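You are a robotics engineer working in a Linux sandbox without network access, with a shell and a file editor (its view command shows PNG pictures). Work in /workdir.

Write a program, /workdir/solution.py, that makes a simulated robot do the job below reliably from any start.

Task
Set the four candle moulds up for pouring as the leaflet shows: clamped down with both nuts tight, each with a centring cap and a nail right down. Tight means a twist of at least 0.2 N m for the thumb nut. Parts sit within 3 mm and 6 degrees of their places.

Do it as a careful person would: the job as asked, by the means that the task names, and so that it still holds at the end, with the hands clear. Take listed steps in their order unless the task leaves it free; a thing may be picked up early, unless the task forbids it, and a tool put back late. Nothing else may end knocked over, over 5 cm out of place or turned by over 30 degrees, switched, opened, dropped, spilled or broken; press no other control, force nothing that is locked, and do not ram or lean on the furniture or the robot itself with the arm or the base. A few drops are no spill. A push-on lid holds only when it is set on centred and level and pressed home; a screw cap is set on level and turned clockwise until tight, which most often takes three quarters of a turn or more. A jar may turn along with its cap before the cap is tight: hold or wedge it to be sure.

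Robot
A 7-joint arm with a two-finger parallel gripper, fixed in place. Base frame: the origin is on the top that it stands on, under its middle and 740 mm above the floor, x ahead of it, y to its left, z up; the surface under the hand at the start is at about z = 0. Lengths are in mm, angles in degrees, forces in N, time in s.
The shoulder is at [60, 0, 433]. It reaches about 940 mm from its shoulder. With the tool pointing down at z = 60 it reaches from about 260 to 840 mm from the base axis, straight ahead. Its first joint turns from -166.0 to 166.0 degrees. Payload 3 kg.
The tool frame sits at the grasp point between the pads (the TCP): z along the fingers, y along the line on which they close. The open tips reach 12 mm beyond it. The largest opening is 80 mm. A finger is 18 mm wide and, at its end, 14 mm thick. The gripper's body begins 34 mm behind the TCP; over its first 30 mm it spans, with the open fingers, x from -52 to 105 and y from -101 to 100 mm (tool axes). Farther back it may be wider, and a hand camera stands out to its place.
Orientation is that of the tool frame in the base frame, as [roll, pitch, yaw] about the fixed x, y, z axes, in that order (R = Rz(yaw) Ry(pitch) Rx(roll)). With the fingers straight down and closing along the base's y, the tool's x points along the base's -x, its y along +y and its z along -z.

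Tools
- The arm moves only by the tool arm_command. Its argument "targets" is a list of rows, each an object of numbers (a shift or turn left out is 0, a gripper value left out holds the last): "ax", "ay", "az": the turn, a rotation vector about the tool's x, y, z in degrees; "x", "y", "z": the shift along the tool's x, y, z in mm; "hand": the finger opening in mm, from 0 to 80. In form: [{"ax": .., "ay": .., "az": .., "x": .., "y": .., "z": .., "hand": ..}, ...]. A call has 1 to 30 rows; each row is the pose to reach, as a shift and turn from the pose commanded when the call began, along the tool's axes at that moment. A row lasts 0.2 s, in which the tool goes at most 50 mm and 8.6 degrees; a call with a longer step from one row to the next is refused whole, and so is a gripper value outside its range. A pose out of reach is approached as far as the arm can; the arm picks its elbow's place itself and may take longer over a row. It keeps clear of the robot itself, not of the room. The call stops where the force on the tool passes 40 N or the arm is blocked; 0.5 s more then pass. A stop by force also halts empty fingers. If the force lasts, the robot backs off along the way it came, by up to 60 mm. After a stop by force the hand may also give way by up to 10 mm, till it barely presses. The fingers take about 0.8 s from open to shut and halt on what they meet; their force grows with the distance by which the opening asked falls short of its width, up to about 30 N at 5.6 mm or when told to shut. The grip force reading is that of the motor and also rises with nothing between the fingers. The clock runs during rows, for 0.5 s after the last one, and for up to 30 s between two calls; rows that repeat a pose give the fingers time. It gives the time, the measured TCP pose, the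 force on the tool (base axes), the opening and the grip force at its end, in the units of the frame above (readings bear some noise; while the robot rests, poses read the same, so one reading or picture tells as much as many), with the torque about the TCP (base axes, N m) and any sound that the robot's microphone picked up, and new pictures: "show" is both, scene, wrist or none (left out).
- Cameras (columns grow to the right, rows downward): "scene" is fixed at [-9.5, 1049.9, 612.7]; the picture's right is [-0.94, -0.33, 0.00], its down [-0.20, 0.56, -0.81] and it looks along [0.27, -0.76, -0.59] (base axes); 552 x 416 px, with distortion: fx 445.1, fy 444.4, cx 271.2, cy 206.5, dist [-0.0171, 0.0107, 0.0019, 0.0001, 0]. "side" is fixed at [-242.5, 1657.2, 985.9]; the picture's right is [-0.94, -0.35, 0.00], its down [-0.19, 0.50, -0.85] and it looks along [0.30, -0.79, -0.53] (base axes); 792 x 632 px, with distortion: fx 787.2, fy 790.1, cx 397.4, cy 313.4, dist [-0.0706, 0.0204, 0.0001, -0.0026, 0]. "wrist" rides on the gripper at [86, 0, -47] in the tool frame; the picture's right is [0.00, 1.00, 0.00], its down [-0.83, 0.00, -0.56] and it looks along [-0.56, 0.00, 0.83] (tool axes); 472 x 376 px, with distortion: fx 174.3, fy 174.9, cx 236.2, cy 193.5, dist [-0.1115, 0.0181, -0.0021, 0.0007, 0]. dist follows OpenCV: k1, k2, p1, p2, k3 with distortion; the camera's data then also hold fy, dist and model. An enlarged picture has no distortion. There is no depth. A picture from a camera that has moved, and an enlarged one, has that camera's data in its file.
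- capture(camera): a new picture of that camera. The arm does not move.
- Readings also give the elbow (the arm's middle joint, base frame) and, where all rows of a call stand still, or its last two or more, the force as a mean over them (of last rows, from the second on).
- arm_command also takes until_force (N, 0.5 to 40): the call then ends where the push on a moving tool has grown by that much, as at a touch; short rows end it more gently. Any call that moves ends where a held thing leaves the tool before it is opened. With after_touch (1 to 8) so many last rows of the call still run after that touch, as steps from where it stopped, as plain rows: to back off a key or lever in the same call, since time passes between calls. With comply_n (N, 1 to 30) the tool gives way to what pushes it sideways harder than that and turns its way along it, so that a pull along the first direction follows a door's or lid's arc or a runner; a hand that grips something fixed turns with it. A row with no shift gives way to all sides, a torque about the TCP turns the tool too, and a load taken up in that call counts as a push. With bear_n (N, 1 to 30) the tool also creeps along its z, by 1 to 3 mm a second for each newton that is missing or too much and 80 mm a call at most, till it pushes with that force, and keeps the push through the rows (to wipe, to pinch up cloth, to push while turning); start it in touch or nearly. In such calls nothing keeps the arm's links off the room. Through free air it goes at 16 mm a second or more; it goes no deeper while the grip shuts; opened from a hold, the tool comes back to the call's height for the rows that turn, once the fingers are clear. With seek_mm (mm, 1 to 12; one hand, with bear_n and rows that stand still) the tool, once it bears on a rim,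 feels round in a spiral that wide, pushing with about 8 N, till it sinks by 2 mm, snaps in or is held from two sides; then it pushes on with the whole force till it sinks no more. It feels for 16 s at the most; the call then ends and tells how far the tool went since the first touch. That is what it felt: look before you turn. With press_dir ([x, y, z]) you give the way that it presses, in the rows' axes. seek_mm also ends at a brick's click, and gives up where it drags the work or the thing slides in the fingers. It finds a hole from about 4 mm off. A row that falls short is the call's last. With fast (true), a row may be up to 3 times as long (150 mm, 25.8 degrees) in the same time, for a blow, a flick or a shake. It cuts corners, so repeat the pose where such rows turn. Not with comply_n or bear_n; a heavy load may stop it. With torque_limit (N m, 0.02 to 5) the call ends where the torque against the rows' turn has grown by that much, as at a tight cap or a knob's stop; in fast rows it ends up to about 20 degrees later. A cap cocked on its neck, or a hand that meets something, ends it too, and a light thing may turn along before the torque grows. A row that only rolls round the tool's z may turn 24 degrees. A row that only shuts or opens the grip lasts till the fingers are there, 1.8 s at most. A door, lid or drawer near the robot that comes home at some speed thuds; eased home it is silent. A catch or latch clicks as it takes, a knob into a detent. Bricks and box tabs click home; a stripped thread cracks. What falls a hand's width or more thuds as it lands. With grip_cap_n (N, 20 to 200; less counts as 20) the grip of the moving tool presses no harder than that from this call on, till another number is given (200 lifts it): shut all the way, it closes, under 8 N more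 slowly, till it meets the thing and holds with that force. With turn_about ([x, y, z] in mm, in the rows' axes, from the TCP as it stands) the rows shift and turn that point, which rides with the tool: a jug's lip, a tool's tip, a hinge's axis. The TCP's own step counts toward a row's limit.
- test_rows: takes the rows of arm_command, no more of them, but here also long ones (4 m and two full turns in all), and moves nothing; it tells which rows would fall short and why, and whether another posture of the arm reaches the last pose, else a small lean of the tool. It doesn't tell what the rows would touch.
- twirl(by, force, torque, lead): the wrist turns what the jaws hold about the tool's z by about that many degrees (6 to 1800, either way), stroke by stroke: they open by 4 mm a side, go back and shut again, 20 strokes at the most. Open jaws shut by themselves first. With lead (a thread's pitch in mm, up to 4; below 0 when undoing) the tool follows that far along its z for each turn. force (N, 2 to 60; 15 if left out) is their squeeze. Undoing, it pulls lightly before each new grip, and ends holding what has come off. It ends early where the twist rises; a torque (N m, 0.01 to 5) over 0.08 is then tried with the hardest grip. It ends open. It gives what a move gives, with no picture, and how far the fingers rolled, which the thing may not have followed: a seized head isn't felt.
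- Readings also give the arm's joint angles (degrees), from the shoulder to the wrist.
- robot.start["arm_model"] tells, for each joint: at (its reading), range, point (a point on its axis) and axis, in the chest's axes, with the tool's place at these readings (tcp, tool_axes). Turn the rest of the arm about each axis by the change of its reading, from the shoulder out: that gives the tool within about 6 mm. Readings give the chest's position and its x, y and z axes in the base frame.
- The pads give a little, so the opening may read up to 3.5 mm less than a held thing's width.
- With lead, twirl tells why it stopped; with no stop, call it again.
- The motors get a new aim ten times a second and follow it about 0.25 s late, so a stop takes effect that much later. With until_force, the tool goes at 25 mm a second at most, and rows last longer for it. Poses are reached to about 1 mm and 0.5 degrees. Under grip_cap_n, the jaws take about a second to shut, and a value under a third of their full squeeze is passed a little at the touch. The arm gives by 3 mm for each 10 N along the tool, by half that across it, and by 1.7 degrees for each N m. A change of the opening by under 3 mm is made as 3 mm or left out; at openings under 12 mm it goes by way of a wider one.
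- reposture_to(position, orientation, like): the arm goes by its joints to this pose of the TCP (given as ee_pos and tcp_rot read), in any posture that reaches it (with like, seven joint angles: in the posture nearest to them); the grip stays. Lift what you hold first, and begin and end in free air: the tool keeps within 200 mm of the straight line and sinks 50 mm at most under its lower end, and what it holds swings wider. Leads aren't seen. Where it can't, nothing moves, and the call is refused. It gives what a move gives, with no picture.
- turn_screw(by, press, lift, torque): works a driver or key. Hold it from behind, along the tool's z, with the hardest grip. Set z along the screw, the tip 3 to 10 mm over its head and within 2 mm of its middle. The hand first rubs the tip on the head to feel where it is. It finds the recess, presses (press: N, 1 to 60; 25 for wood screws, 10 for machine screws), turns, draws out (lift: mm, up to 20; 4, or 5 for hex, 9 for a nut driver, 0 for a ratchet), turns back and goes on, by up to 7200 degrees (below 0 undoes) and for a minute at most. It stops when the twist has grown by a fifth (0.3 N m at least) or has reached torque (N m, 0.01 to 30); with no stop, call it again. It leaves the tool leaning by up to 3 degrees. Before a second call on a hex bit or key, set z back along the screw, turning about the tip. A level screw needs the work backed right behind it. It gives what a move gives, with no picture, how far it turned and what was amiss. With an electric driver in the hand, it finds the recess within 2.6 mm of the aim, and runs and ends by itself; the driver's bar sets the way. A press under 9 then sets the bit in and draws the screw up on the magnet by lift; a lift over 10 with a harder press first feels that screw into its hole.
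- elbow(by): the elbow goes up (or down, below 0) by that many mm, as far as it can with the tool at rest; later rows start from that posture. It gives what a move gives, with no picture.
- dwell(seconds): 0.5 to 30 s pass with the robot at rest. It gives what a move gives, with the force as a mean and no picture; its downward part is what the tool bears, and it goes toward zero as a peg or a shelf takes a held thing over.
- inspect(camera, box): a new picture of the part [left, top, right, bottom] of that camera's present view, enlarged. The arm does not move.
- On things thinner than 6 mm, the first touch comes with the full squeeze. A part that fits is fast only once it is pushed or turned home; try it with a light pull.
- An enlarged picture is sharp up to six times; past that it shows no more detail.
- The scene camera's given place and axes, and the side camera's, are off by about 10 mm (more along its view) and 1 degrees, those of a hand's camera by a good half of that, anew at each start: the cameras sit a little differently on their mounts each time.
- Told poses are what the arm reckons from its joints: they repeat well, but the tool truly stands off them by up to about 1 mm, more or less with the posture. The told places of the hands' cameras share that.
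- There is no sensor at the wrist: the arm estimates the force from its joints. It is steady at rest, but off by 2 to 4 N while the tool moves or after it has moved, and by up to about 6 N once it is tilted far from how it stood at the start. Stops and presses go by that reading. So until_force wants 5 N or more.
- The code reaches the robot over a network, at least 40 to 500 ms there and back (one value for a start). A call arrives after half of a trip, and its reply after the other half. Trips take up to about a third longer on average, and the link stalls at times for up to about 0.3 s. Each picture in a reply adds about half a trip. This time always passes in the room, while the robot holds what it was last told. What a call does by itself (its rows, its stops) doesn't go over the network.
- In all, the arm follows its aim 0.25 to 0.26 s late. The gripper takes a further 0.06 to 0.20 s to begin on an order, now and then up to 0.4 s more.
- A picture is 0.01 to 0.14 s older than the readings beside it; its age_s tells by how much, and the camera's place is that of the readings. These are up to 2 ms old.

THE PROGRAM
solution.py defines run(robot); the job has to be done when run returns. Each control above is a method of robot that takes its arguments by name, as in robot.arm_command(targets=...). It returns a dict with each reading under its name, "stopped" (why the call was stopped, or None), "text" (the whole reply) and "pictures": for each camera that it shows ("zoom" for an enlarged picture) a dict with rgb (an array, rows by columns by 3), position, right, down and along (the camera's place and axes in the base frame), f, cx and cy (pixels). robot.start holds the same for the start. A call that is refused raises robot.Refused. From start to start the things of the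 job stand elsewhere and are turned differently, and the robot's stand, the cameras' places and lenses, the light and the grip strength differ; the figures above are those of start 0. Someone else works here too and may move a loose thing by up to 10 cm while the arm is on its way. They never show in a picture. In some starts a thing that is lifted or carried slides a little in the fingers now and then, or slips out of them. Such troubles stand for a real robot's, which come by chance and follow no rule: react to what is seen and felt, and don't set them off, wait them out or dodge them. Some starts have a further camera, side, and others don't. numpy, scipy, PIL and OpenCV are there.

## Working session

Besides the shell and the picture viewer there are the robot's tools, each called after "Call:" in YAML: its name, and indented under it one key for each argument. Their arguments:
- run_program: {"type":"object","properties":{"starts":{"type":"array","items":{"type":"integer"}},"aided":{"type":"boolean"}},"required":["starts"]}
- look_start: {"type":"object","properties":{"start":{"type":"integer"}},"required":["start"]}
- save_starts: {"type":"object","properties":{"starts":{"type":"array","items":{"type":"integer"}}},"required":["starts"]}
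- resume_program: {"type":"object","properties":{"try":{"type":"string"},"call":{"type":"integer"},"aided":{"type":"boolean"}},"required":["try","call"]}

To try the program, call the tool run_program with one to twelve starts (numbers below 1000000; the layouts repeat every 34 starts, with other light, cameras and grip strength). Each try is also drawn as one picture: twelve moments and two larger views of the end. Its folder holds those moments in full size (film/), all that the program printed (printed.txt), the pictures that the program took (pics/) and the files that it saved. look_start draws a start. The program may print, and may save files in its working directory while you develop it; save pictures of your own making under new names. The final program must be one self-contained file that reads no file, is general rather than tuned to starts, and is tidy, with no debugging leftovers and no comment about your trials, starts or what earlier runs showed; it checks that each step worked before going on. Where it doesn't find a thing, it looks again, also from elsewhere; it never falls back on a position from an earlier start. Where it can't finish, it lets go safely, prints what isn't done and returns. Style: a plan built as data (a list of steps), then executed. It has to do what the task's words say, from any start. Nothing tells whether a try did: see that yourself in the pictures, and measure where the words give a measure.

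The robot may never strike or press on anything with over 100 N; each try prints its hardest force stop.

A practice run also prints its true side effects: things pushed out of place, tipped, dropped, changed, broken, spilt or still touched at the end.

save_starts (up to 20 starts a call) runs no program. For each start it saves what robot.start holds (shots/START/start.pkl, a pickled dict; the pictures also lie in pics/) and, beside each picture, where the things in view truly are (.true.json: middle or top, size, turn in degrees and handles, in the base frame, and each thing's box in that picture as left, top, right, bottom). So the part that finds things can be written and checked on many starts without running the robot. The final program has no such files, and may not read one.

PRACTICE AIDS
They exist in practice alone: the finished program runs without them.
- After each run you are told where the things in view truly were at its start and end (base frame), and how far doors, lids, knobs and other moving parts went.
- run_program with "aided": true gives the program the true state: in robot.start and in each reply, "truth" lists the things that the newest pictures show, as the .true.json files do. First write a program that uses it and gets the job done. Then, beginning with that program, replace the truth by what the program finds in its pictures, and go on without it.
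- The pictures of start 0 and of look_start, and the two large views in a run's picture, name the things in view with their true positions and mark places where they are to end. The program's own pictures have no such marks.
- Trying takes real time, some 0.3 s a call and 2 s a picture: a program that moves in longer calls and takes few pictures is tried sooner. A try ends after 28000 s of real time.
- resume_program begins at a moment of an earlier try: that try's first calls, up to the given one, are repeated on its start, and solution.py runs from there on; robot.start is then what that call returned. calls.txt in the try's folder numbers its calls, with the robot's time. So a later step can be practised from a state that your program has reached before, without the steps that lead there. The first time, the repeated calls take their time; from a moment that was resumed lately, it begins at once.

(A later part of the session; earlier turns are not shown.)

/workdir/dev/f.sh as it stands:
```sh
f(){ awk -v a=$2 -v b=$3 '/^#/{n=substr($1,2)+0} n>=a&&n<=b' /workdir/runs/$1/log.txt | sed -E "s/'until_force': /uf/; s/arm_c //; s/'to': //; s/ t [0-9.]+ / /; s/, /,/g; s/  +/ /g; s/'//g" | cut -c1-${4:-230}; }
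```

Call:
run_program:
  starts: [289,294,295,296,297,298,300,302,303,304,305,314]

```text
start 289: the program ran to its end; ended at 1773 s after 671 calls; force stops 0; side effects: none; picture: runs/031_start289/film.png
truly, at the start (base frame, mm): cooling plate middle [250.0, 169.0, 43.0], turned -98.0 degrees; single mould middle [310.0, -20.0, 43.0], turned -97.0 degrees; centring cap middle [216.0, -9.0, 21.0], turned -97.0 degrees; long nail middle [274.0, 488.0, 59.0], turned -90.0 degrees; single mould middle [300.0, -101.0, 43.0], turned -97.0 degrees; centring cap middle [206.0, -90.0, 21.0], turned -97.0 degrees; long nail middle [274.0, 443.0, 59.0], turned -90.0 degrees; single mould middle [404.0, -31.0, 43.0], turned -97.0 degrees; centring cap middle [196.0, -171.0, 21.0], turned -97.0 degrees; long nail middle [274.0, 398.0, 59.0], turned -90.0 degrees; single mould middle [395.0, -112.0, 43.0], turned -97.0 degrees; centring cap middle [291.0, -183.0, 21.0], turned -97.0 degrees; long nail middle [274.0, 353.0, 59.0], turned -90.0 degrees; clamp plate middle [382.0, 420.0, 25.0], turned -90.0 degrees; thumb nut middle [190.0, 490.0, 17.0], turned -151.0 degrees; thumb nut middle [212.0, 375.0, 17.0], turned -90.0 degrees
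truly, at the end (base frame, mm): cooling plate middle [251.0, 169.0, 43.0], turned -98.0 degrees; single mould middle [293.0, 200.0, 44.0], turned -59.0 degrees; centring cap middle [293.0, 200.0, 83.0], turned -99.0 degrees; long nail middle [210.0, 137.0, 64.0], turned -53.0 degrees; single mould middle [220.0, 210.0, 44.0], turned -15.0 degrees; centring cap middle [219.0, 209.0, 83.0], turned -98.0 degrees; long nail middle [283.0, 126.0, 64.0], turned -66.0 degrees; single mould middle [283.0, 127.0, 44.0], turned -79.0 degrees; centring cap middle [283.0, 126.0, 83.0], turned -98.0 degrees; long nail middle [219.0, 209.0, 64.0], turned -55.0 degrees; single mould middle [210.0, 137.0, 44.0], turned 26.0 degrees; centring cap middle [210.0, 137.0, 82.0], turned -98.0 degrees; long nail middle [293.0, 200.0, 64.0], turned -75.0 degrees; clamp plate middle [252.0, 169.0, 78.0], turned -98.0 degrees; thumb nut middle [239.0, 79.0, 76.0], turned -34.0 degrees; thumb nut middle [264.0, 258.0, 76.0], turned -51.0 degrees
#671 The moulds are ready for pouring.

start 294: the program ran to its end; ended at 1778 s after 763 calls; force stops 0; side effects: none; picture: runs/031_start294/film.png
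truly, at the start (base frame, mm): cooling plate middle [247.0, 257.0, 43.0], turned -102.0 degrees; single mould middle [302.0, 80.0, 43.0], turned -88.0 degrees; centring cap middle [207.0, 78.0, 21.0], turned -88.0 degrees; long nail middle [273.0, 583.0, 59.0], turned -90.0 degrees; single mould middle [304.0, -1.0, 43.0], turned -88.0 degrees; centring cap middle [209.0, -4.0, 21.0], turned -88.0 degrees; long nail middle [273.0, 538.0, 59.0], turned -90.0 degrees; single mould middle [397.0, 83.0, 43.0], turned -88.0 degrees; centring cap middle [212.0, -86.0, 21.0], turned -88.0 degrees; long nail middle [273.0, 493.0, 59.0], turned -90.0 degrees; single mould middle [378.0, 6.0, 43.0], turned -71.0 degrees; centring cap middle [307.0, -83.0, 21.0], turned -88.0 degrees; long nail middle [273.0, 448.0, 59.0], turned -90.0 degrees; clamp plate middle [381.0, 515.0, 25.0], turned -90.0 degrees; thumb nut middle [221.0, 581.0, 17.0], turned -145.0 degrees; thumb nut middle [194.0, 430.0, 17.0], turned 161.0 degrees
truly, at the end (base frame, mm): cooling plate middle [247.0, 257.0, 43.0], turned -102.0 degrees; single mould middle [219.0, 301.0, 44.0], turned -57.0 degrees; centring cap middle [204.0, 228.0, 82.0], turned 79.0 degrees; long nail middle [204.0, 228.0, 64.0], turned -47.0 degrees; single mould middle [291.0, 286.0, 44.0], turned -46.0 degrees; centring cap middle [291.0, 286.0, 82.0], turned -102.0 degrees; long nail middle [276.0, 213.0, 64.0], turned -59.0 degrees; single mould middle [276.0, 213.0, 44.0], turned -106.0 degrees; centring cap middle [219.0, 301.0, 82.0], turned -102.0 degrees; long nail middle [219.0, 301.0, 64.0], turned -79.0 degrees; single mould middle [204.0, 228.0, 44.0], turned -53.0 degrees; centring cap middle [276.0,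 213.0, 82.0], turned -102.0 degrees; long nail middle [291.0, 286.0, 64.0], turned -125.0 degrees; clamp plate middle [247.0, 257.0, 78.0], turned -102.0 degrees; thumb nut middle [229.0, 169.0, 76.0], turned 37.0 degrees; thumb nut middle [266.0, 345.0, 76.0], turned 86.0 degrees
#47 fit mould 1: the fingers didn't close on the mould
#63 fit mould 1: the mould isn't where it was
#157 fit mould 2: the mould stopped 11 mm above its seat
#763 The moulds are ready for pouring.

start 295: the program ran to its end; ended at 1488 s after 642 calls; force stops 0; side effects: none; picture: runs/031_start295/film.png
truly, at the start (base frame, mm): cooling plate middle [245.0, 257.0, 43.0], turned -92.0 degrees; single mould middle [315.0, 82.0, 43.0], turned -90.0 degrees; centring cap middle [220.0, 82.0, 21.0], turned -90.0 degrees; long nail middle [274.0, 588.0, 59.0], turned -90.0 degrees; single mould middle [333.0, 2.0, 43.0], turned 50.0 degrees; centring cap middle [220.0, 0.0, 21.0], turned -90.0 degrees; long nail middle [274.0, 543.0, 59.0], turned -90.0 degrees; single mould middle [410.0, 82.0, 43.0], turned -90.0 degrees; centring cap middle [220.0, -82.0, 21.0], turned -90.0 degrees; long nail middle [274.0, 498.0, 59.0], turned -90.0 degrees; single mould middle [410.0, 0.0, 43.0], turned -90.0 degrees; centring cap middle [347.0, -80.0, 21.0], turned -163.0 degrees; long nail middle [274.0, 453.0, 59.0], turned -90.0 degrees; clamp plate middle [382.0, 520.0, 25.0], turned -90.0 degrees; thumb nut middle [239.0, 551.0, 17.0], turned 1.0 degrees; thumb nut middle [206.0, 432.0, 17.0], turned 168.0 degrees
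truly, at the end (base frame, mm): cooling plate middle [246.0, 257.0, 43.0], turned -92.0 degrees; single mould middle [284.0, 292.0, 44.0], turned -62.0 degrees; centring cap middle [211.0, 295.0, 83.0], turned 90.0 degrees; long nail middle [207.0, 221.0, 64.0], turned -31.0 degrees; single mould middle [210.0, 296.0, 44.0], turned 112.0 degrees; centring cap middle [284.0, 292.0, 83.0], turned -92.0 degrees; long nail middle [282.0, 218.0, 64.0], turned -47.0 degrees; single mould middle [208.0, 221.0, 44.0], turned -47.0 degrees; centring cap middle [282.0, 218.0, 82.0], turned -92.0 degrees; long nail middle [211.0, 295.0, 64.0], turned -130.0 degrees; single mould middle [282.0, 218.0, 44.0], turned -34.0 degrees; centring cap middle [207.0, 221.0, 83.0], turned -94.0 degrees; long nail middle [284.0, 292.0, 64.0], turned -100.0 degrees; clamp plate middle [247.0, 257.0, 78.0], turned -92.0 degrees; thumb nut middle [242.0, 167.0, 76.0], turned -175.0 degrees; thumb nut middle [249.0, 347.0, 76.0], turned 142.0 degrees
#642 The moulds are ready for pouring.

start 296: the program ran to its end; ended at 1575 s after 696 calls; force stops 0; side effects: none; picture: runs/031_start296/film.png
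truly, at the start (base frame, mm): cooling plate middle [256.0, 262.0, 43.0], turned -100.0 degrees; single mould middle [319.0, 80.0, 43.0], turned -92.0 degrees; centring cap middle [224.0, 84.0, 21.0], turned -92.0 degrees; long nail middle [274.0, 588.0, 59.0], turned -90.0 degrees; single mould middle [316.0, -2.0, 43.0], turned -92.0 degrees; centring cap middle [221.0, 2.0, 21.0], turned -92.0 degrees; long nail middle [274.0, 543.0, 59.0], turned -90.0 degrees; single mould middle [414.0, 77.0, 43.0], turned -92.0 degrees; centring cap middle [218.0, -80.0, 21.0], turned -92.0 degrees; long nail middle [274.0, 498.0, 59.0], turned -90.0 degrees; single mould middle [411.0, -5.0, 43.0], turned -92.0 degrees; centring cap middle [313.0, -84.0, 21.0], turned -92.0 degrees; long nail middle [274.0, 453.0, 59.0], turned -90.0 degrees; clamp plate middle [382.0, 520.0, 25.0], turned -90.0 degrees; thumb nut middle [165.0, 592.0, 13.0], turned -98.0 degrees; thumb nut middle [212.0, 475.0, 17.0], turned -90.0 degrees
truly, at the end (base frame, mm): cooling plate middle [255.0, 263.0, 43.0], turned -101.0 degrees; single mould middle [298.0, 292.0, 44.0], turned -90.0 degrees; centring cap middle [212.0, 232.0, 83.0], turned -99.0 degrees; long nail middle [212.0, 232.0, 64.0], turned -16.0 degrees; single mould middle [226.0, 306.0, 44.0], turned -15.0 degrees; centring cap middle [298.0, 292.0, 83.0], turned -98.0 degrees; long nail middle [285.0, 219.0, 64.0], turned -139.0 degrees; single mould middle [213.0, 233.0, 44.0], turned -73.0 degrees; centring cap middle [226.0, 306.0, 83.0], turned -100.0 degrees; long nail middle [226.0, 306.0, 64.0], turned -108.0 degrees; single mould middle [285.0, 219.0, 44.0], turned -56.0 degrees; centring cap middle [285.0,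 220.0, 83.0], turned -101.0 degrees; long nail middle [298.0, 292.0, 64.0], turned -144.0 degrees; clamp plate middle [256.0, 262.0, 78.0], turned -101.0 degrees; thumb nut middle [272.0, 351.0, 76.0], turned 164.0 degrees; thumb nut middle [239.0, 174.0, 76.0], turned 111.0 degrees
#98 fit mould 3: the mould isn't where it was
#696 The moulds are ready for pouring.

start 297: the program ran to its end; ended at 1473 s after 641 calls; force stops 0; side effects: none; picture: runs/031_start297/film.png
truly, at the start (base frame, mm): cooling plate middle [242.0, 202.0, 43.0], turned -81.0 degrees; single mould middle [315.0, 32.0, 43.0], turned -90.0 degrees; centring cap middle [220.0, 32.0, 21.0], turned -90.0 degrees; long nail middle [274.0, 538.0, 59.0], turned -90.0 degrees; single mould middle [315.0, -50.0, 43.0], turned -90.0 degrees; centring cap middle [220.0, -50.0, 21.0], turned -90.0 degrees; long nail middle [274.0, 493.0, 59.0], turned -90.0 degrees; single mould middle [410.0, 32.0, 43.0], turned -90.0 degrees; centring cap middle [220.0, -132.0, 21.0], turned -90.0 degrees; long nail middle [274.0, 448.0, 59.0], turned -90.0 degrees; single mould middle [410.0, -50.0, 43.0], turned -90.0 degrees; centring cap middle [315.0, -132.0, 21.0], turned -90.0 degrees; long nail middle [274.0, 403.0, 59.0], turned -90.0 degrees; clamp plate middle [382.0, 470.0, 25.0], turned -90.0 degrees; thumb nut middle [232.0, 552.0, 17.0], turned 65.0 degrees; thumb nut middle [191.0, 421.0, 17.0], turned 119.0 degrees
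truly, at the end (base frame, mm): cooling plate middle [242.0, 202.0, 43.0], turned -80.0 degrees; single mould middle [272.0, 245.0, 44.0], turned -46.0 degrees; centring cap middle [272.0, 244.0, 83.0], turned -80.0 degrees; long nail middle [212.0, 159.0, 64.0], turned -50.0 degrees; single mould middle [284.0, 172.0, 44.0], turned -30.0 degrees; centring cap middle [284.0, 171.0, 82.0], turned -81.0 degrees; long nail middle [200.0, 232.0, 64.0], turned -36.0 degrees; single mould middle [199.0, 232.0, 44.0], turned -65.0 degrees; centring cap middle [199.0, 232.0, 83.0], turned -80.0 degrees; long nail middle [284.0, 171.0, 64.0], turned -67.0 degrees; single mould middle [212.0, 159.0, 44.0], turned 55.0 degrees; centring cap middle [212.0, 159.0, 82.0], turned -81.0 degrees; long nail middle [272.0, 244.0, 64.0], turned -90.0 degrees; clamp plate middle [242.0, 202.0, 78.0], turned 99.0 degrees; thumb nut middle [257.0, 113.0, 76.0], turned -113.0 degrees; thumb nut middle [227.0, 290.0, 76.0], turned 115.0 degrees
#641 The moulds are ready for pouring.

start 298: the program ran to its end; ended at 1721 s after 704 calls; force stops 0; side effects: none; picture: runs/031_start298/film.png
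truly, at the start (base frame, mm): cooling plate middle [415.0, 81.0, 43.0], turned -133.0 degrees; single mould middle [338.0, -83.0, 43.0], turned -133.0 degrees; centring cap middle [269.0, -19.0, 21.0], turned -133.0 degrees; long nail middle [681.0, 293.0, 59.0], turned -135.0 degrees; single mould middle [283.0, -144.0, 43.0], turned -133.0 degrees; centring cap middle [213.0, -79.0, 21.0], turned -133.0 degrees; long nail middle [649.0, 261.0, 59.0], turned -135.0 degrees; single mould middle [423.0, -151.0, 43.0], turned -22.0 degrees; centring cap middle [157.0, -140.0, 21.0], turned -133.0 degrees; long nail middle [617.0, 229.0, 59.0], turned -135.0 degrees; single mould middle [353.0, -208.0, 43.0], turned -133.0 degrees; centring cap middle [227.0, -204.0, 21.0], turned -133.0 degrees; long nail middle [585.0, 197.0, 59.0], turned -135.0 degrees; clamp plate middle [709.0, 168.0, 25.0], turned -135.0 degrees; thumb nut middle [623.0, 334.0, 17.0], turned 96.0 degrees; thumb nut middle [570.0, 236.0, 17.0], turned 26.0 degrees
truly, at the end (base frame, mm): cooling plate middle [415.0, 81.0, 43.0], turned -133.0 degrees; single mould middle [414.0, 133.0, 44.0], turned -83.0 degrees; centring cap middle [417.0, 29.0, 82.0], turned -133.0 degrees; long nail middle [363.0, 78.0, 64.0], turned -44.0 degrees; single mould middle [467.0, 82.0, 44.0], turned -85.0 degrees; centring cap middle [414.0, 132.0, 83.0], turned -133.0 degrees; long nail middle [417.0, 29.0, 64.0], turned -110.0 degrees; single mould middle [363.0, 79.0, 44.0], turned 9.0 degrees; centring cap middle [468.0, 82.0, 83.0], turned 48.0 degrees; long nail middle [414.0, 132.0, 64.0], turned -95.0 degrees; single mould middle [417.0, 28.0, 44.0], turned -83.0 degrees; centring cap middle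 [364.0, 78.0, 82.0], turned -133.0 degrees; long nail middle [468.0, 82.0, 64.0], turned -125.0 degrees; clamp plate middle [416.0, 80.0, 78.0], turned -133.0 degrees; thumb nut middle [354.0, 15.0, 76.0], turned 20.0 degrees; thumb nut middle [476.0, 147.0, 76.0], turned -23.0 degrees
#120 fit clamp plate: the clamp plate has left the fingers
#580 fit cap 4: the cap isn't seen where it was let go
#704 The moulds are ready for pouring.

start 300: the program ran to its end; ended at 1540 s after 726 calls; force stops 0; side effects: none; picture: runs/031_start300/film.png
truly, at the start (base frame, mm): cooling plate middle [373.0, 10.0, 43.0], turned -133.0 degrees; single mould middle [292.0, -156.0, 43.0], turned -160.0 degrees; centring cap middle [206.0, -83.0, 21.0], turned -137.0 degrees; long nail middle [610.0, 222.0, 59.0], turned -135.0 degrees; single mould middle [212.0, -209.0, 43.0], turned -137.0 degrees; centring cap middle [147.0, -140.0, 21.0], turned -137.0 degrees; long nail middle [578.0, 190.0, 59.0], turned -135.0 degrees; single mould middle [337.0, -221.0, 43.0], turned -137.0 degrees; centring cap middle [87.0, -196.0, 21.0], turned -137.0 degrees; long nail middle [546.0, 158.0, 59.0], turned -135.0 degrees; single mould middle [277.0, -278.0, 43.0], turned -137.0 degrees; centring cap middle [152.0, -265.0, 21.0], turned -137.0 degrees; long nail middle [514.0, 127.0, 59.0], turned -135.0 degrees; clamp plate middle [638.0, 98.0, 25.0], turned -135.0 degrees; thumb nut middle [570.0, 274.0, 17.0], turned 145.0 degrees; thumb nut middle [471.0, 156.0, 17.0], turned 79.0 degrees
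truly, at the end (base frame, mm): cooling plate middle [372.0, 10.0, 43.0], turned -133.0 degrees; single mould middle [371.0, 62.0, 44.0], turned -127.0 degrees; centring cap middle [321.0, 8.0, 83.0], turned 40.0 degrees; long nail middle [321.0, 8.0, 64.0], turned -70.0 degrees; single mould middle [425.0, 12.0, 44.0], turned -72.0 degrees; centring cap middle [425.0, 12.0, 83.0], turned -134.0 degrees; long nail middle [375.0, -43.0, 64.0], turned 171.0 degrees; single mould middle [321.0, 8.0, 44.0], turned -116.0 degrees; centring cap middle [371.0, 62.0, 83.0], turned -134.0 degrees; long nail middle [371.0, 62.0, 64.0], turned -90.0 degrees; single mould middle [375.0, -42.0, 44.0], turned -87.0 degrees; centring cap middle [375.0, -43.0, 82.0], turned -132.0 degrees; long nail middle [425.0, 11.0, 64.0], turned -128.0 degrees; clamp plate middle [373.0, 9.0, 78.0], turned -133.0 degrees; thumb nut middle [312.0, -56.0, 76.0], turned -15.0 degrees; thumb nut middle [433.0, 76.0, 76.0], turned 107.0 degrees
#573 fit cap 4: the cap isn't seen where it was let go
#726 The moulds are ready for pouring.

start 302: the program ran to its end; ended at 1458 s after 673 calls; force stops 0; side effects: none; picture: runs/031_start302/film.png
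truly, at the start (base frame, mm): cooling plate middle [260.0, 356.0, 43.0], turned -96.0 degrees; single mould middle [343.0, 177.0, 43.0], turned -61.0 degrees; centring cap middle [220.0, 182.0, 21.0], turned -90.0 degrees; long nail middle [272.0, 702.0, 59.0], turned -89.0 degrees; single mould middle [315.0, 100.0, 43.0], turned -90.0 degrees; centring cap middle [220.0, 100.0, 21.0], turned -90.0 degrees; long nail middle [273.0, 657.0, 59.0], turned -89.0 degrees; single mould middle [428.0, 198.0, 43.0], turned 146.0 degrees; centring cap middle [220.0, 18.0, 21.0], turned -90.0 degrees; long nail middle [274.0, 612.0, 59.0], turned -89.0 degrees; single mould middle [410.0, 100.0, 43.0], turned -90.0 degrees; centring cap middle [315.0, 18.0, 21.0], turned -90.0 degrees; long nail middle [275.0, 567.0, 59.0], turned -89.0 degrees; clamp plate middle [381.0, 635.0, 25.0], turned -89.0 degrees; thumb nut middle [198.0, 678.0, 17.0], turned 95.0 degrees; thumb nut middle [230.0, 562.0, 17.0], turned 155.0 degrees
truly, at the end (base frame, mm): cooling plate middle [259.0, 356.0, 43.0], turned -96.0 degrees; single mould middle [226.0, 397.0, 44.0], turned -35.0 degrees; centring cap middle [218.0, 324.0, 83.0], turned -96.0 degrees; long nail middle [218.0, 324.0, 64.0], turned -46.0 degrees; single mould middle [300.0, 389.0, 44.0], turned -67.0 degrees; centring cap middle [226.0, 398.0, 83.0], turned -97.0 degrees; long nail middle [291.0, 316.0, 64.0], turned -148.0 degrees; single mould middle [218.0, 324.0, 44.0], turned -179.0 degrees; centring cap middle [300.0, 389.0, 82.0], turned -98.0 degrees; long nail middle [226.0, 398.0, 64.0], turned -135.0 degrees; single mould middle [291.0, 315.0, 44.0], turned -66.0 degrees; centring cap middle [291.0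, 316.0, 83.0], turned -98.0 degrees; long nail middle [300.0, 389.0, 64.0], turned -120.0 degrees; clamp plate middle [259.0, 357.0, 78.0], turned -96.0 degrees; thumb nut middle [249.0, 267.0, 76.0], turned 164.0 degrees; thumb nut middle [269.0, 446.0, 76.0], turned 95.0 degrees
#673 The moulds are ready for pouring.

start 303: the program ran to its end; ended at 1644 s after 710 calls; force stops 0; side effects: none; picture: runs/031_start303/film.png
truly, at the start (base frame, mm): cooling plate middle [276.0, 197.0, 43.0], turned 97.0 degrees; single mould middle [315.0, 32.0, 43.0], turned -90.0 degrees; centring cap middle [220.0, 32.0, 21.0], turned -90.0 degrees; long nail middle [279.0, 529.0, 59.0], turned -91.0 degrees; single mould middle [315.0, -50.0, 43.0], turned -90.0 degrees; centring cap middle [220.0, -50.0, 21.0], turned -90.0 degrees; long nail middle [278.0, 484.0, 59.0], turned -91.0 degrees; single mould middle [410.0, 32.0, 43.0], turned -90.0 degrees; centring cap middle [220.0, -132.0, 21.0], turned -90.0 degrees; long nail middle [277.0, 439.0, 59.0], turned -91.0 degrees; single mould middle [410.0, -50.0, 43.0], turned -90.0 degrees; centring cap middle [301.0, -123.0, 21.0], turned -25.0 degrees; long nail middle [277.0, 394.0, 59.0], turned -91.0 degrees; clamp plate middle [386.0, 458.0, 25.0], turned -91.0 degrees; thumb nut middle [231.0, 508.0, 17.0], turned 173.0 degrees; thumb nut middle [208.0, 377.0, 17.0], turned -155.0 degrees
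truly, at the end (base frame, mm): cooling plate middle [276.0, 197.0, 43.0], turned 97.0 degrees; single mould middle [309.0, 239.0, 44.0], turned -61.0 degrees; centring cap middle [308.0, 238.0, 83.0], turned -83.0 degrees; long nail middle [244.0, 155.0, 64.0], turned -53.0 degrees; single mould middle [318.0, 165.0, 44.0], turned -49.0 degrees; centring cap middle [318.0, 165.0, 83.0], turned -82.0 degrees; long nail middle [236.0, 228.0, 64.0], turned -58.0 degrees; single mould middle [235.0, 228.0, 44.0], turned -40.0 degrees; centring cap middle [236.0, 228.0, 82.0], turned -83.0 degrees; long nail middle [318.0, 165.0, 64.0], turned -91.0 degrees; single mould middle [244.0, 155.0, 44.0], turned 25.0 degrees; centring cap middle [244.0, 155.0, 82.0], turned 97.0 degrees; long nail middle [308.0, 238.0, 64.0], turned -98.0 degrees; clamp plate middle [277.0, 197.0, 78.0], turned 97.0 degrees; thumb nut middle [288.0, 108.0, 76.0], turned -62.0 degrees; thumb nut middle [265.0, 286.0, 76.0], turned 141.0 degrees
#59 fit mould 1: the hand met something on its way down
#75 fit mould 1: the mould isn't where it was
#101 fit mould 1: the mould has left the fingers
#710 The moulds are ready for pouring.

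start 304: the program ran to its end; ended at 1511 s after 632 calls; force stops 1, the hardest at 40 N; side effects: none; picture: runs/031_start304/film.png
truly, at the start (base frame, mm): cooling plate middle [224.0, -243.0, 43.0], turned 177.0 degrees; single mould middle [22.0, -301.0, 43.0], turned 74.0 degrees; centring cap middle [30.0, -223.0, 21.0], turned 178.0 degrees; long nail middle [538.0, -274.0, 59.0], turned -180.0 degrees; single mould middle [-56.0, -314.0, 43.0], turned 178.0 degrees; centring cap middle [-52.0, -219.0, 21.0], turned 178.0 degrees; long nail middle [493.0, -274.0, 59.0], turned -180.0 degrees; single mould middle [22.0, -412.0, 43.0], turned 178.0 degrees; centring cap middle [-134.0, -216.0, 21.0], turned 178.0 degrees; long nail middle [448.0, -274.0, 59.0], turned -180.0 degrees; single mould middle [-60.0, -409.0, 43.0], turned 178.0 degrees; centring cap middle [-138.0, -311.0, 21.0], turned 178.0 degrees; long nail middle [403.0, -274.0, 59.0], turned -180.0 degrees; clamp plate middle [470.0, -382.0, 25.0], turned 180.0 degrees; thumb nut middle [505.0, -212.0, 17.0], turned 180.0 degrees; thumb nut middle [418.0, -236.0, 17.0], turned 27.0 degrees
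truly, at the end (base frame, mm): cooling plate middle [224.0, -242.0, 43.0], turned 177.0 degrees; single mould middle [259.0, -281.0, 44.0], turned 106.0 degrees; centring cap middle [259.0, -281.0, 83.0], turned 179.0 degrees; long nail middle [190.0, -203.0, 64.0], turned -115.0 degrees; single mould middle [185.0, -278.0, 44.0], turned -153.0 degrees; centring cap middle [185.0, -277.0, 83.0], turned 176.0 degrees; long nail middle [263.0, -208.0, 64.0], turned -154.0 degrees; single mould middle [263.0, -208.0, 44.0], turned -158.0 degrees; centring cap middle [263.0, -209.0, 82.0], turned 177.0 degrees; long nail middle [185.0, -277.0, 64.0], turned 130.0 degrees; single mould middle [189.0, -204.0, 44.0], turned -96.0 degrees; centring cap middle [190.0, -203.0, 83.0], turned 176.0 degrees; long nail middle [259.0, -281.0, 64.0], turned 154.0 degrees; clamp plate middle [224.0, -243.0, 78.0], turned -3.0 degrees; thumb nut middle [314.0, -248.0, 76.0], turned 66.0 degrees; thumb nut middle [134.0, -237.0, 76.0], turned -90.0 degrees
#632 The moulds are ready for pouring.

start 305: the program ran to its end; ended at 1508 s after 673 calls; force stops 0; side effects: none; picture: runs/031_start305/film.png
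truly, at the start (base frame, mm): cooling plate middle [269.0, -244.0, 43.0], turned 91.0 degrees; single mould middle [97.0, -291.0, 43.0], turned -1.0 degrees; centring cap middle [82.0, -173.0, 21.0], turned 180.0 degrees; long nail middle [589.0, -227.0, 59.0], turned -179.0 degrees; single mould middle [0.0, -267.0, 43.0], turned 180.0 degrees; centring cap middle [0.0, -172.0, 21.0], turned 180.0 degrees; long nail middle [544.0, -228.0, 59.0], turned -179.0 degrees; single mould middle [82.0, -363.0, 43.0], turned 180.0 degrees; centring cap middle [-81.0, -172.0, 21.0], turned 180.0 degrees; long nail middle [499.0, -228.0, 59.0], turned -179.0 degrees; single mould middle [0.0, -362.0, 43.0], turned 180.0 degrees; centring cap middle [-82.0, -267.0, 21.0], turned 180.0 degrees; long nail middle [454.0, -229.0, 59.0], turned -179.0 degrees; clamp plate middle [523.0, -336.0, 25.0], turned -179.0 degrees; thumb nut middle [573.0, -149.0, 17.0], turned -164.0 degrees; thumb nut middle [454.0, -121.0, 8.0], turned -115.0 degrees
truly, at the end (base frame, mm): cooling plate middle [269.0, -243.0, 43.0], turned 90.0 degrees; single mould middle [232.0, -280.0, 44.0], turned -19.0 degrees; centring cap middle [306.0, -280.0, 82.0], turned -91.0 degrees; long nail middle [232.0, -206.0, 64.0], turned -158.0 degrees; single mould middle [307.0, -280.0, 44.0], turned -135.0 degrees; centring cap middle [232.0, -279.0, 83.0], turned -88.0 degrees; long nail middle [307.0, -206.0, 64.0], turned 138.0 degrees; single mould middle [306.0, -206.0, 44.0], turned -133.0 degrees; centring cap middle [307.0, -206.0, 82.0], turned -90.0 degrees; long nail middle [232.0, -279.0, 64.0], turned 180.0 degrees; single mould middle [233.0, -206.0, 44.0], turned -120.0 degrees; centring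 cap middle [232.0, -206.0, 83.0], turned -89.0 degrees; long nail middle [307.0, -279.0, 64.0], turned 163.0 degrees; clamp plate middle [270.0, -244.0, 78.0], turned 90.0 degrees; thumb nut middle [269.0, -333.0, 76.0], turned 131.0 degrees; thumb nut middle [269.0, -153.0, 76.0], turned -128.0 degrees
#673 The moulds are ready for pouring.

start 314: the program ran to its end; ended at 2614 s after 1028 calls; force stops 1, the hardest at 40 N; side effects: none; picture: runs/031_start314/film.png
truly, at the start (base frame, mm): cooling plate middle [243.0, 304.0, 43.0], turned -88.0 degrees; single mould middle [315.0, 132.0, 43.0], turned -90.0 degrees; centring cap middle [220.0, 132.0, 21.0], turned -90.0 degrees; long nail middle [274.0, 638.0, 59.0], turned -90.0 degrees; single mould middle [315.0, 50.0, 43.0], turned -90.0 degrees; centring cap middle [220.0, 50.0, 21.0], turned -90.0 degrees; long nail middle [274.0, 593.0, 59.0], turned -90.0 degrees; single mould middle [428.0, 149.0, 43.0], turned -34.0 degrees; centring cap middle [220.0, -32.0, 21.0], turned -90.0 degrees; long nail middle [274.0, 548.0, 59.0], turned -90.0 degrees; single mould middle [410.0, 50.0, 43.0], turned -90.0 degrees; centring cap middle [315.0, -32.0, 21.0], turned -90.0 degrees; long nail middle [274.0, 503.0, 59.0], turned -90.0 degrees; clamp plate middle [382.0, 570.0, 25.0], turned -90.0 degrees; thumb nut middle [206.0, 646.0, 17.0], turned -122.0 degrees; thumb nut middle [165.0, 475.0, 13.0], turned 84.0 degrees
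truly, at the end (base frame, mm): cooling plate middle [243.0, 303.0, 43.0], turned -88.0 degrees; single mould middle [205.0, 339.0, 44.0], turned -45.0 degrees; centring cap middle [282.0, 268.0, 83.0], turned -86.0 degrees; long nail middle [279.0, 342.0, 64.0], turned -3.0 degrees; single mould middle [279.0, 342.0, 44.0], turned -43.0 degrees; centring cap middle [205.0, 339.0, 83.0], turned -87.0 degrees; long nail middle [208.0, 266.0, 64.0], turned -42.0 degrees; single mould middle [208.0, 265.0, 44.0], turned 27.0 degrees; centring cap middle [279.0, 342.0, 82.0], turned -86.0 degrees; long nail middle [282.0, 267.0, 64.0], turned -75.0 degrees; single mould middle [281.0, 268.0, 44.0], turned -64.0 degrees; centring cap middle [208.0, 266.0, 83.0], turned -88.0 degrees; long nail middle [205.0, 339.0, 64.0], turned -64.0 degrees; clamp plate middle [243.0, 304.0, 78.0], turned -88.0 degrees; thumb nut middle [246.0, 213.0, 76.0], turned -137.0 degrees; thumb nut middle [240.0, 393.0, 76.0], turned -22.0 degrees
#165 clear nuts from the plate's side: the nut isn't seen where it was let go
#624 fit nail 1: the nail has left the fingers
#963 fit nail 4: the nail isn't where it was
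#1028 The moulds are ready for pouring.
```

```bash
cd /workdir; . dev/f.sh; f 031_start300 556 632 190 | grep -v "^#.*repos" | head -60
```

```text
#556 {[26,0,-37,0,0,0]} [371.6,62.0,143.2] F [-3.2,2.5,-0.7] w 24.0 0.1 [-5,14,6,154,45,41,17] 
 let_go #557 0.84 [-0.2 0.2 -0.5 0.2 0.1 -0.1] [370.8 63.6 70.7 0.2 -0.1 47.3]
== fit cap 4 #557 [310144,101948] cpu 337
 grasp squar cap [ 148. -139. 22.] tilt 0 2 6s (lean 55,[0.0,-2.5,26.7,180.0,-55.0,90.0],14.5,0.0,6.0)
#559 {[0,0,0,0,0,0,28]} [149.0,-141.1,144.0] F [-1.2,4.2,-0.2] w 28.1 0.0 [-44,17,-7,159,-3,59,-3] 
 sight #560 0.81 [-0.6 0.5 -0. -0.1 0.1 -0.5] [ 147. -138.9 9. 0.1 -0.2 43.3]
#561 {uf9,[-89,-1,62,0,0,0]} [148.7,-141.2,35.4] F [-2.6,2.5,2.4] w 28.1 0.1 [-45,41,-5,149,0,45,-5] 
#562 {[0,0,0,0,0,0,0]} [148.8,-141.2,35.4] F [-2.5,2.4,2.8] w 14.1 31.8 [-45,41,-5,149,0,45,-5] 
#563 {[97,0,-68,0,0,0]} [148.9,-141.4,62.4] F [-2.5,3.0,0.0] w 14.1 31.7 [-45,35,-6,152,-1,48,-4] ["out of reach,approached as far as the arm can: row 2 (row 2: the arm would meet the robots
 sight_load #565 0.36 [ 2.4 0. 3.8 0. -4.3 0. ] [ 150.4 -141.6 132.9 -4.4 -0.3 43.6]
 sight_load #565 0.80 [ -3.2 0.4 -1.5 -0.2 -32.8 1.3] [ 154.9 -145.8 131.5 -32.8 0.3 44.7]
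 sight_load #566 0.79 [-0.1 -0. -0.1 -0.1 -0. -0.3] [ 154.9 -145.8 131.3 -32.9 0.2 44.4]
#567 {[9,0,-7,0,0,0]} [148.8,-140.5,166.1] F [-3.1,2.6,0.2] w 13.6 32.1 [-43,12,-9,160,-3,63,-3] 
#569 {uf9,[-96,-1,60,0,0,0]} [407.0,297.3,52.1] F [-1.7,1.0,-2.2] w 13.6 32.0 [24,61,15,90,-5,88,12] 
#570 {uf6,[-20,0,13,0,0,0]} [407.3,297.2,37.5] F [-2.0,1.5,-1.6] w 13.6 31.5 [24,63,15,88,-5,88,12] stopped in row 10: touch 
#571 {[0,0,0,0,0,0,24]} [407.3,297.2,37.4] F [-2.4,1.3,-2.0] w 23.6 0.1 [24,63,15,88,-5,88,12] 
#572 {[38,0,-24,0,0,0]} [406.8,297.3,82.3] F [-2.0,2.5,-3.3] w 23.6 0.1 [23,57,16,92,-4,90,12] 
 let_go #573 0.26 [ 4.6 -3.6 -3. -3.1 3.3 2. ] [416.5 296.4 12.6 -25.6 1. 122. ]
!! fit cap 4: the cap isnt seen where it was let go
#574 {[55,1,-34,0,0,0]} [406.5,296.9,146.7] F [-2.2,2.5,-4.4] w 23.6 0.1 [22,48,17,97,-2,94,13] 
#575 {[0,0,0,0,0,0,80]} [406.5,296.9,146.4] F [-2.1,2.6,-4.3] w 79.6 0.1 [22,48,17,97,-2,94,13] 
 cand cap #585 8 1 14s 0.78 [414 296 12] 0;
 cand cap #591 3 5 13s 0.85 [414 296 12] 0;
 grasp squar cap [414. 296. 12.] tilt 0 2 3s (lean 0,[0.0,-0.0,24.5,180.0,0.0,180.0],14.5,0.0,0.4)
#593 {[0,0,0,0,0,0,28]} [414.0,295.7,139.9] F [-1.4,2.0,-1.6] w 28.1 0.1 [38,22,1,143,-1,15,-86] 
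 sight #594 0.87 [-0.1 0.2 -0. -0.1 -0.2 0.2] [414.2 296. -0. -0.1 0.2 126.7]
#595 {uf9,[0,-1,116,0,0,0]} [414.7,296.2,24.7] F [-1.7,-0.8,0.2] w 28.1 0.2 [39,42,0,135,-4,3,-84] 
#596 {[0,0,0,0,0,0,0]} [414.9,296.1,24.9] F [-1.6,-0.2,-0.2] w 14.1 32.4 [39,42,0,135,-4,2,-84] 
#597 {[1,-1,-128,0,0,0]} [414.7,295.9,152.8] F [-1.8,1.2,-2.0] w 14.1 32.2 [38,20,1,144,-2,17,-86] 
 sight_load #598 0.74 [-0.9 0.1 -0.3 0.2 -0.7 0.1] [414.7 295.1 128.2 0.1 -0.5 126.9]
 sight_load #600 0.70 [-0.1 0.2 -0.1 0.2 0.1 -0.1] [424.7 14.6 128.1 0.4 0.3 47.5]
 sight_assembly #600 0.74 n497 [-0.5 0.4 -0.1 0. 0. 0. ] [372.6 11. -0.1 0. 0. 47.4]
#601 {uf9,[0,0,32,0,0,0]} [426.2,13.4,121.2] F [-1.6,-0.3,-1.4] w 14.1 31.8 [18,19,-8,158,28,4,-66] 
 sight_load #602 0.68 [-0.1 -0.2 0. -0.1 0. 0.3] [425.1 12.9 96.4 -0.1 -0. 47.7]
 sight_assembly #602 0.64 n262 [-0.1 -0.6 0.3 0. 0. 0.4] [373. 10.2 0.3 0. 0. 47.8]
#603 {uf9,[0,0,13,0,0,0]} [426.4,13.7,108.9] F [-0.8,1.0,-0.4] w 14.1 32.0 [14,22,-5,157,29,2,-67] 
#604 {uf7,[0,0,15,0,0,0]} [426.3,13.7,96.0] F [-2.5,2.3,-0.9] w 14.1 31.6 [11,24,-2,156,30,0,-68] stopped in row 11: touch 
#605 {[0,0,0,0,0,0,24]} [426.3,13.7,96.0] F [-2.3,2.3,-0.7] w 24.1 0.1 [11,24,-2,156,30,0,-68] 
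#606 {[0,0,-45,0,0,0]} [426.1,13.5,140.6] F [-0.8,0.2,-2.1] w 24.1 0.0 [23,15,-15,159,24,7,-62] 
 let_go #607 0.84 [-0.1 0.6 -0.2 0.1 0.1 -0.4] [425.2 13.4 71. 0.1 0. 47.4]
== fit nail 1 #607 [310144,122228] cpu 379
 grasp squar nail [610. 223. 59.] tilt 0 120 21s (lean 14,[0.2,0.8,89.4,180.0,15.0,75.0],3.7,0.0,3.5)
#610 {[0,0,0,0,0,0,17]} [609.5,222.8,144.0] F [-1.4,0.1,-2.3] w 17.2 0.1 [3,37,17,114,6,33,-108] 
 sight #611 0.84 [ 0.8 0.1 -0. -0.4 0.6 0. ] [ 610.3 222.1 9. 0.7 -0.9 -135. ]
#612 {uf9,[12,-2,44,-1,0,0]} [611.1,223.2,98.0] F [-1.0,0.1,0.6] w 17.2 0.1 [4,43,16,111,5,31,-108] 
#613 {[0,0,0,0,0,0,0]} [611.4,223.1,98.2] F [-1.3,-0.6,0.5] w 3.6 32.1 [4,43,16,111,4,31,-108] 
#614 {[-29,1,-115,0,0,0]} [610.7,223.2,217.0] F [-2.8,-0.1,-1.2] w 3.6 32.0 [0,28,20,115,6,42,-107] 
 sight_load #615 0.71 [ 2.4 0.3 -0.4 -0.1 0.3 0. ] [ 608.2 223.6 127.5 1. -1.1 -134.8]
 sight_load #617 0.67 [ 1.3 -0.2 -0. -0.1 0.5 0. ] [319.3 7.4 128. 0.3 -0.1 -72.3]
 sight_assembly #617 0.76 n468 [-0.8 0. -0.3 0. 0. -0.2] [372.8 10.8 -0.3 0. 0. 47.6]
#618 {uf9,[6,0,17,0,0,0]} [325.3,8.3,199.7] F [-1.2,0.9,-1.0] w 3.6 32.3 [7,-9,-5,170,-2,35,-179] 
 sight_load #619 0.64 [ 3.7 0.1 -0.5 -0.1 3.2 0. ] [321.9 8.1 109.4 3.4 -0.9 -72.4]
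 sight_assembly #619 0.77 n449 [-0.1 -0. -0.2 0. 0. 0. ] [372.8 10.9 -0.2 0. 0. 47.6]
#620 {uf9,[4,0,-1,0,-3,0]} [328.7,8.9,199.8] F [-1.5,1.4,-1.3] w 3.6 32.0 [7,-7,-5,167,-2,39,-179] 
 sight_load #621 0.70 [ 3.3 0.3 -0.7 -0. 1.7 0. ] [319.4 8.1 109. 1.8 -0.5 -72.3]
 sight_assembly #621 0.79 n447 [ 0.1 -0. -0.4 0. 0. -0.1] [372.8 10.7 -0.4 0. 0. 47.5]
#622 {uf9,[3,0,-1,0,-2,0]} [333.1,9.2,199.8] F [-1.7,1.3,-1.1] w 3.6 32.0 [7,-6,-5,165,-2,41,-179] 
#623 {uf9,[5,0,12,0,0,0]} [333.2,9.1,187.1] F [-0.8,1.5,-0.8] w 3.6 31.5 [7,-3,-5,165,-1,38,-180] 
#624 {uf7,[27,0,72,0,0,0]} [332.7,8.7,166.8] F [-0.1,0.1,-1.5] w 3.6 31.9 [7,2,-5,165,0,34,-180] stopped in row 10: touch 
#625 {uf15,[20,-1,53,0,0,0]} [333.1,9.2,166.3] F [-0.6,0.1,-0.1] w 3.6 31.7 [7,2,-5,164,0,34,-180] stopped in row 4: touch 
```

```bash
cd /workdir && . dev/f.sh; f 031_start294 100 172 190 | grep -v "^#.*repos" | awk 'NR<40 || NR>78' | head -70
```

```text
#100 {[5,0,-18,0,0,0]} [202.6,229.8,106.2] F [0.6,0.1,-1.2] w 44.4 33.8 [33,17,17,164,-31,17,18] 
 sight_load #101 0.83 [ 0.4 -0.5 0.4 0.1 -0. 0. ] [203.3 230. 39.5 0.1 -0.1 18.2]
 sight_assembly #101 0.83 n166 [ 0. -0.2 0.4 0. 0. -0. ] [247.1 257.6 0.4 0. 0. 78. ]
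#102 {uf9,[-3,-1,13,0,0,0]} [204.1,228.9,92.7] F [0.4,1.0,-0.2] w 44.4 34.2 [36,21,13,162,-34,15,21] 
#103 {uf7,[-5,0,18,0,0,0]} [204.0,229.4,76.6] F [-0.1,0.0,-0.3] w 44.4 34.5 [39,25,9,161,-38,13,24] stopped in row 13: touch 
#104 {[0,0,0,0,0,0,54]} [204.1,229.4,76.5] F [0.1,0.0,0.8] w 54.6 0.0 [39,25,9,161,-38,13,24] 
#105 {[12,0,-43,0,0,0]} [203.9,229.2,121.0] F [-0.2,0.2,-0.3] w 54.6 0.0 [29,14,22,165,-25,20,14] 
 let_go #106 0.85 [ 0.6 -0.2 -0.1 0.1 0.1 -0. ] [203.8 228.9 9.9 0.1 0. 18. ]
== fit mould 2 #106 [300756,164572] cpu 236
 grasp squar mould [366. 77. 43.] tilt 0 24 11s (lean 14,[0.7,0.4,67.4,-180.0,-15.0,-150.0],44.5,0.0,1.7)
#107 {[6,0,-20,0,0,0]} [203.4,229.0,141.9] F [-0.7,0.2,-0.9] w 54.6 0.1 [26,8,28,167,-16,23,7] 
#109 {[0,0,0,0,0,0,58]} [367.0,76.8,142.0] F [0.4,-0.1,1.0] w 57.4 0.0 [11,10,3,160,-10,24,-5] 
 sight #110 0.84 [ 0. 0.1 -0. 0. 0. 0. ] [366.2 76.9 9. 0.1 -0. -1.1]
#111 {uf9,[-17,0,64,0,0,0]} [366.4,76.5,75.8] F [0.9,-0.2,0.0] w 57.4 0.0 [14,25,-1,156,-14,14,-2] 
#112 {[0,0,0,0,0,0,0]} [366.5,76.6,75.9] F [0.8,0.0,0.1] w 44.4 33.9 [14,25,-1,156,-14,14,-1] 
#113 {[31,0,-115,0,0,0]} [366.1,76.2,195.6] F [0.1,-0.3,-1.0] w 44.4 33.9 [11,-2,4,162,-6,35,-9] 
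 sight_load #114 0.83 [ 0.2 -0. 0.3 -0.1 0.1 -0. ] [366. 76.3 128.8 0.1 0. -1.2]
 sight_load #116 0.86 [-0.4 -0.1 -0. 0. 0. -0. ] [275.1 214.1 127.8 -0.1 0.2 17.9]
 sight_assembly #116 0.81 n300 [0.4 0.5 0.1 0. 0. 0.4] [247.1 258. 0.1 0. 0. 78.5]
#117 {uf9,[-23,0,86,0,0,0]} [276.4,214.5,106.5] F [0.9,-0.5,-0.3] w 44.4 33.8 [32,18,9,160,-15,18,8] 
 sight_load #118 0.85 [-0. 0.1 -0.4 0.1 -0. -0. ] [275.9 214.1 39.1 -0.1 0.1 18.3]
 sight_assembly #118 0.83 n145 [ 0.2 -0.3 -0.4 0. 0. -0.2] [247.5 257.9 -0.4 0. 0. 78.3]
#119 {uf9,[-3,0,13,0,0,0]} [276.6,214.7,92.9] F [0.0,-1.0,-0.7] w 44.4 33.8 [33,21,8,158,-17,16,9] 
#120 {uf7,[-5,0,18,0,0,0]} [276.0,214.7,87.4] F [-1.0,-0.3,1.4] w 44.4 34.1 [34,22,7,158,-18,15,10] stopped in row 7: touch 
#121 {[5,0,-18,0,0,0]} [276.8,214.5,105.5] F [0.0,0.4,-0.2] w 44.4 33.7 [32,18,9,159,-15,18,8] 
 sight_load #122 0.85 [ 0.1 0.1 0.5 0. -0.2 -0. ] [276.5 214.4 38.6 0. 0. 18.3]
 sight_assembly #122 0.79 n147 [-0.1 -0. -0.3 0. 0. 0. ] [247.3 257.8 -0.3 0. 0. 78.3]
#123 {uf9,[-3,-1,13,0,0,0]} [277.4,214.2,92.4] F [-0.6,0.2,0.2] w 44.4 33.8 [33,21,7,158,-17,16,9] 
#124 {uf7,[-5,0,18,0,0,0]} [277.3,214.1,88.3] F [0.5,-1.9,0.3] w 44.4 33.7 [34,22,7,158,-18,16,10] stopped in row 6: touch 
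#125 {[5,0,-17,0,0,0]} [277.1,213.9,105.5] F [0.4,-0.1,-0.9] w 44.4 34.3 [32,18,9,159,-16,18,8] 
 sight_load #126 0.81 [ 0.3 0.1 -0.4 -0. -0.1 -0. ] [276.9 214.1 38.3 0.1 -0.1 18.3]
 sight_assembly #126 0.82 n148 [ 0.1 0.3 -0.4 0. 0. -0. ] [247.3 258.2 -0.4 0. 0. 78.3]
#127 {uf9,[-3,0,12,0,0,0]} [277.3,214.5,92.3] F [0.2,-0.8,-0.6] w 44.4 33.8 [33,21,8,158,-17,16,9] 
#128 {uf7,[-5,0,18,0,0,0]} [277.0,214.1,88.1] F [-0.1,0.2,1.6] w 44.4 34.3 [34,22,7,158,-18,16,10] stopped in row 5: touch 
#129 {[5,0,-17,0,0,0]} [277.1,213.8,105.8] F [0.4,0.8,-1.3] w 44.4 34.1 [32,18,9,159,-16,18,8] 
 sight_load #130 0.85 [-0.3 0.3 0.4 -0.1 -0.3 0. ] [276.8 214.2 39. 0.1 -0.3 18.3]
 sight_assembly #130 0.82 n148 [-0.2 -0.1 -0.3 0. 0. 0.1] [247.2 257.9 -0.3 0. 0. 78.3]
#131 {uf9,[-3,1,13,0,0,0]} [275.5,213.8,92.3] F [0.0,0.2,-0.9] w 44.4 34.1 [33,21,8,159,-17,16,10] 
#132 {uf7,[-5,0,18,0,0,0]} [275.5,214.4,87.2] F [-0.4,-0.6,0.9] w 44.4 33.9 [33,22,7,158,-18,16,10] stopped in row 6: touch 
#165 {uf9,[-4,0,13,0,0,0]} [276.3,213.8,92.6] F [1.1,0.0,0.6] w 44.4 33.6 [48,21,-1,158,28,16,2] 
#166 {uf7,[-5,0,18,0,0,0]} [276.7,214.1,76.6] F [0.7,-0.9,0.1] w 44.4 33.4 [46,25,1,157,29,14,0] stopped in row 13: touch 
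#167 {[0,0,0,0,0,0,54]} [276.7,214.2,76.5] F [0.8,-0.7,1.0] w 54.6 0.0 [46,25,1,157,29,14,0] 
#168 {[12,0,-43,0,0,0]} [275.8,213.9,121.2] F [1.4,-0.1,0.2] w 54.6 0.1 [50,14,-4,160,23,21,5] 
 let_go #169 0.88 [ 0.1 0.2 -0.2 0.1 0. -0. ] [275.8 214.4 9.8 0.1 0.1 -11.7]
== fit mould 3 #169 [300756,164576] cpu 253
 grasp squar mould [302. 81. 43.] tilt 0 24 14s (lean 14,[0.7,0.2,67.4,-180.0,-15.0,-165.0],44.5,0.0,2.3)
#170 {[6,0,-19,0,0,0]} [275.5,213.5,142.1] F [0.2,-0.2,-1.2] w 54.6 0.1 [51,9,-6,162,19,24,8] 
#172 {[0,0,0,0,0,0,58]} [303.3,81.3,141.9] F [0.9,1.6,0.8] w 57.4 0.0 [65,7,-41,169,19,21,-12] 
 sight #173 0.88 [ 0.1 -0.2 -0.2 -0. -0. 0. ] [302.2 80.9 8.8 0.1 -0. 2.1]
```

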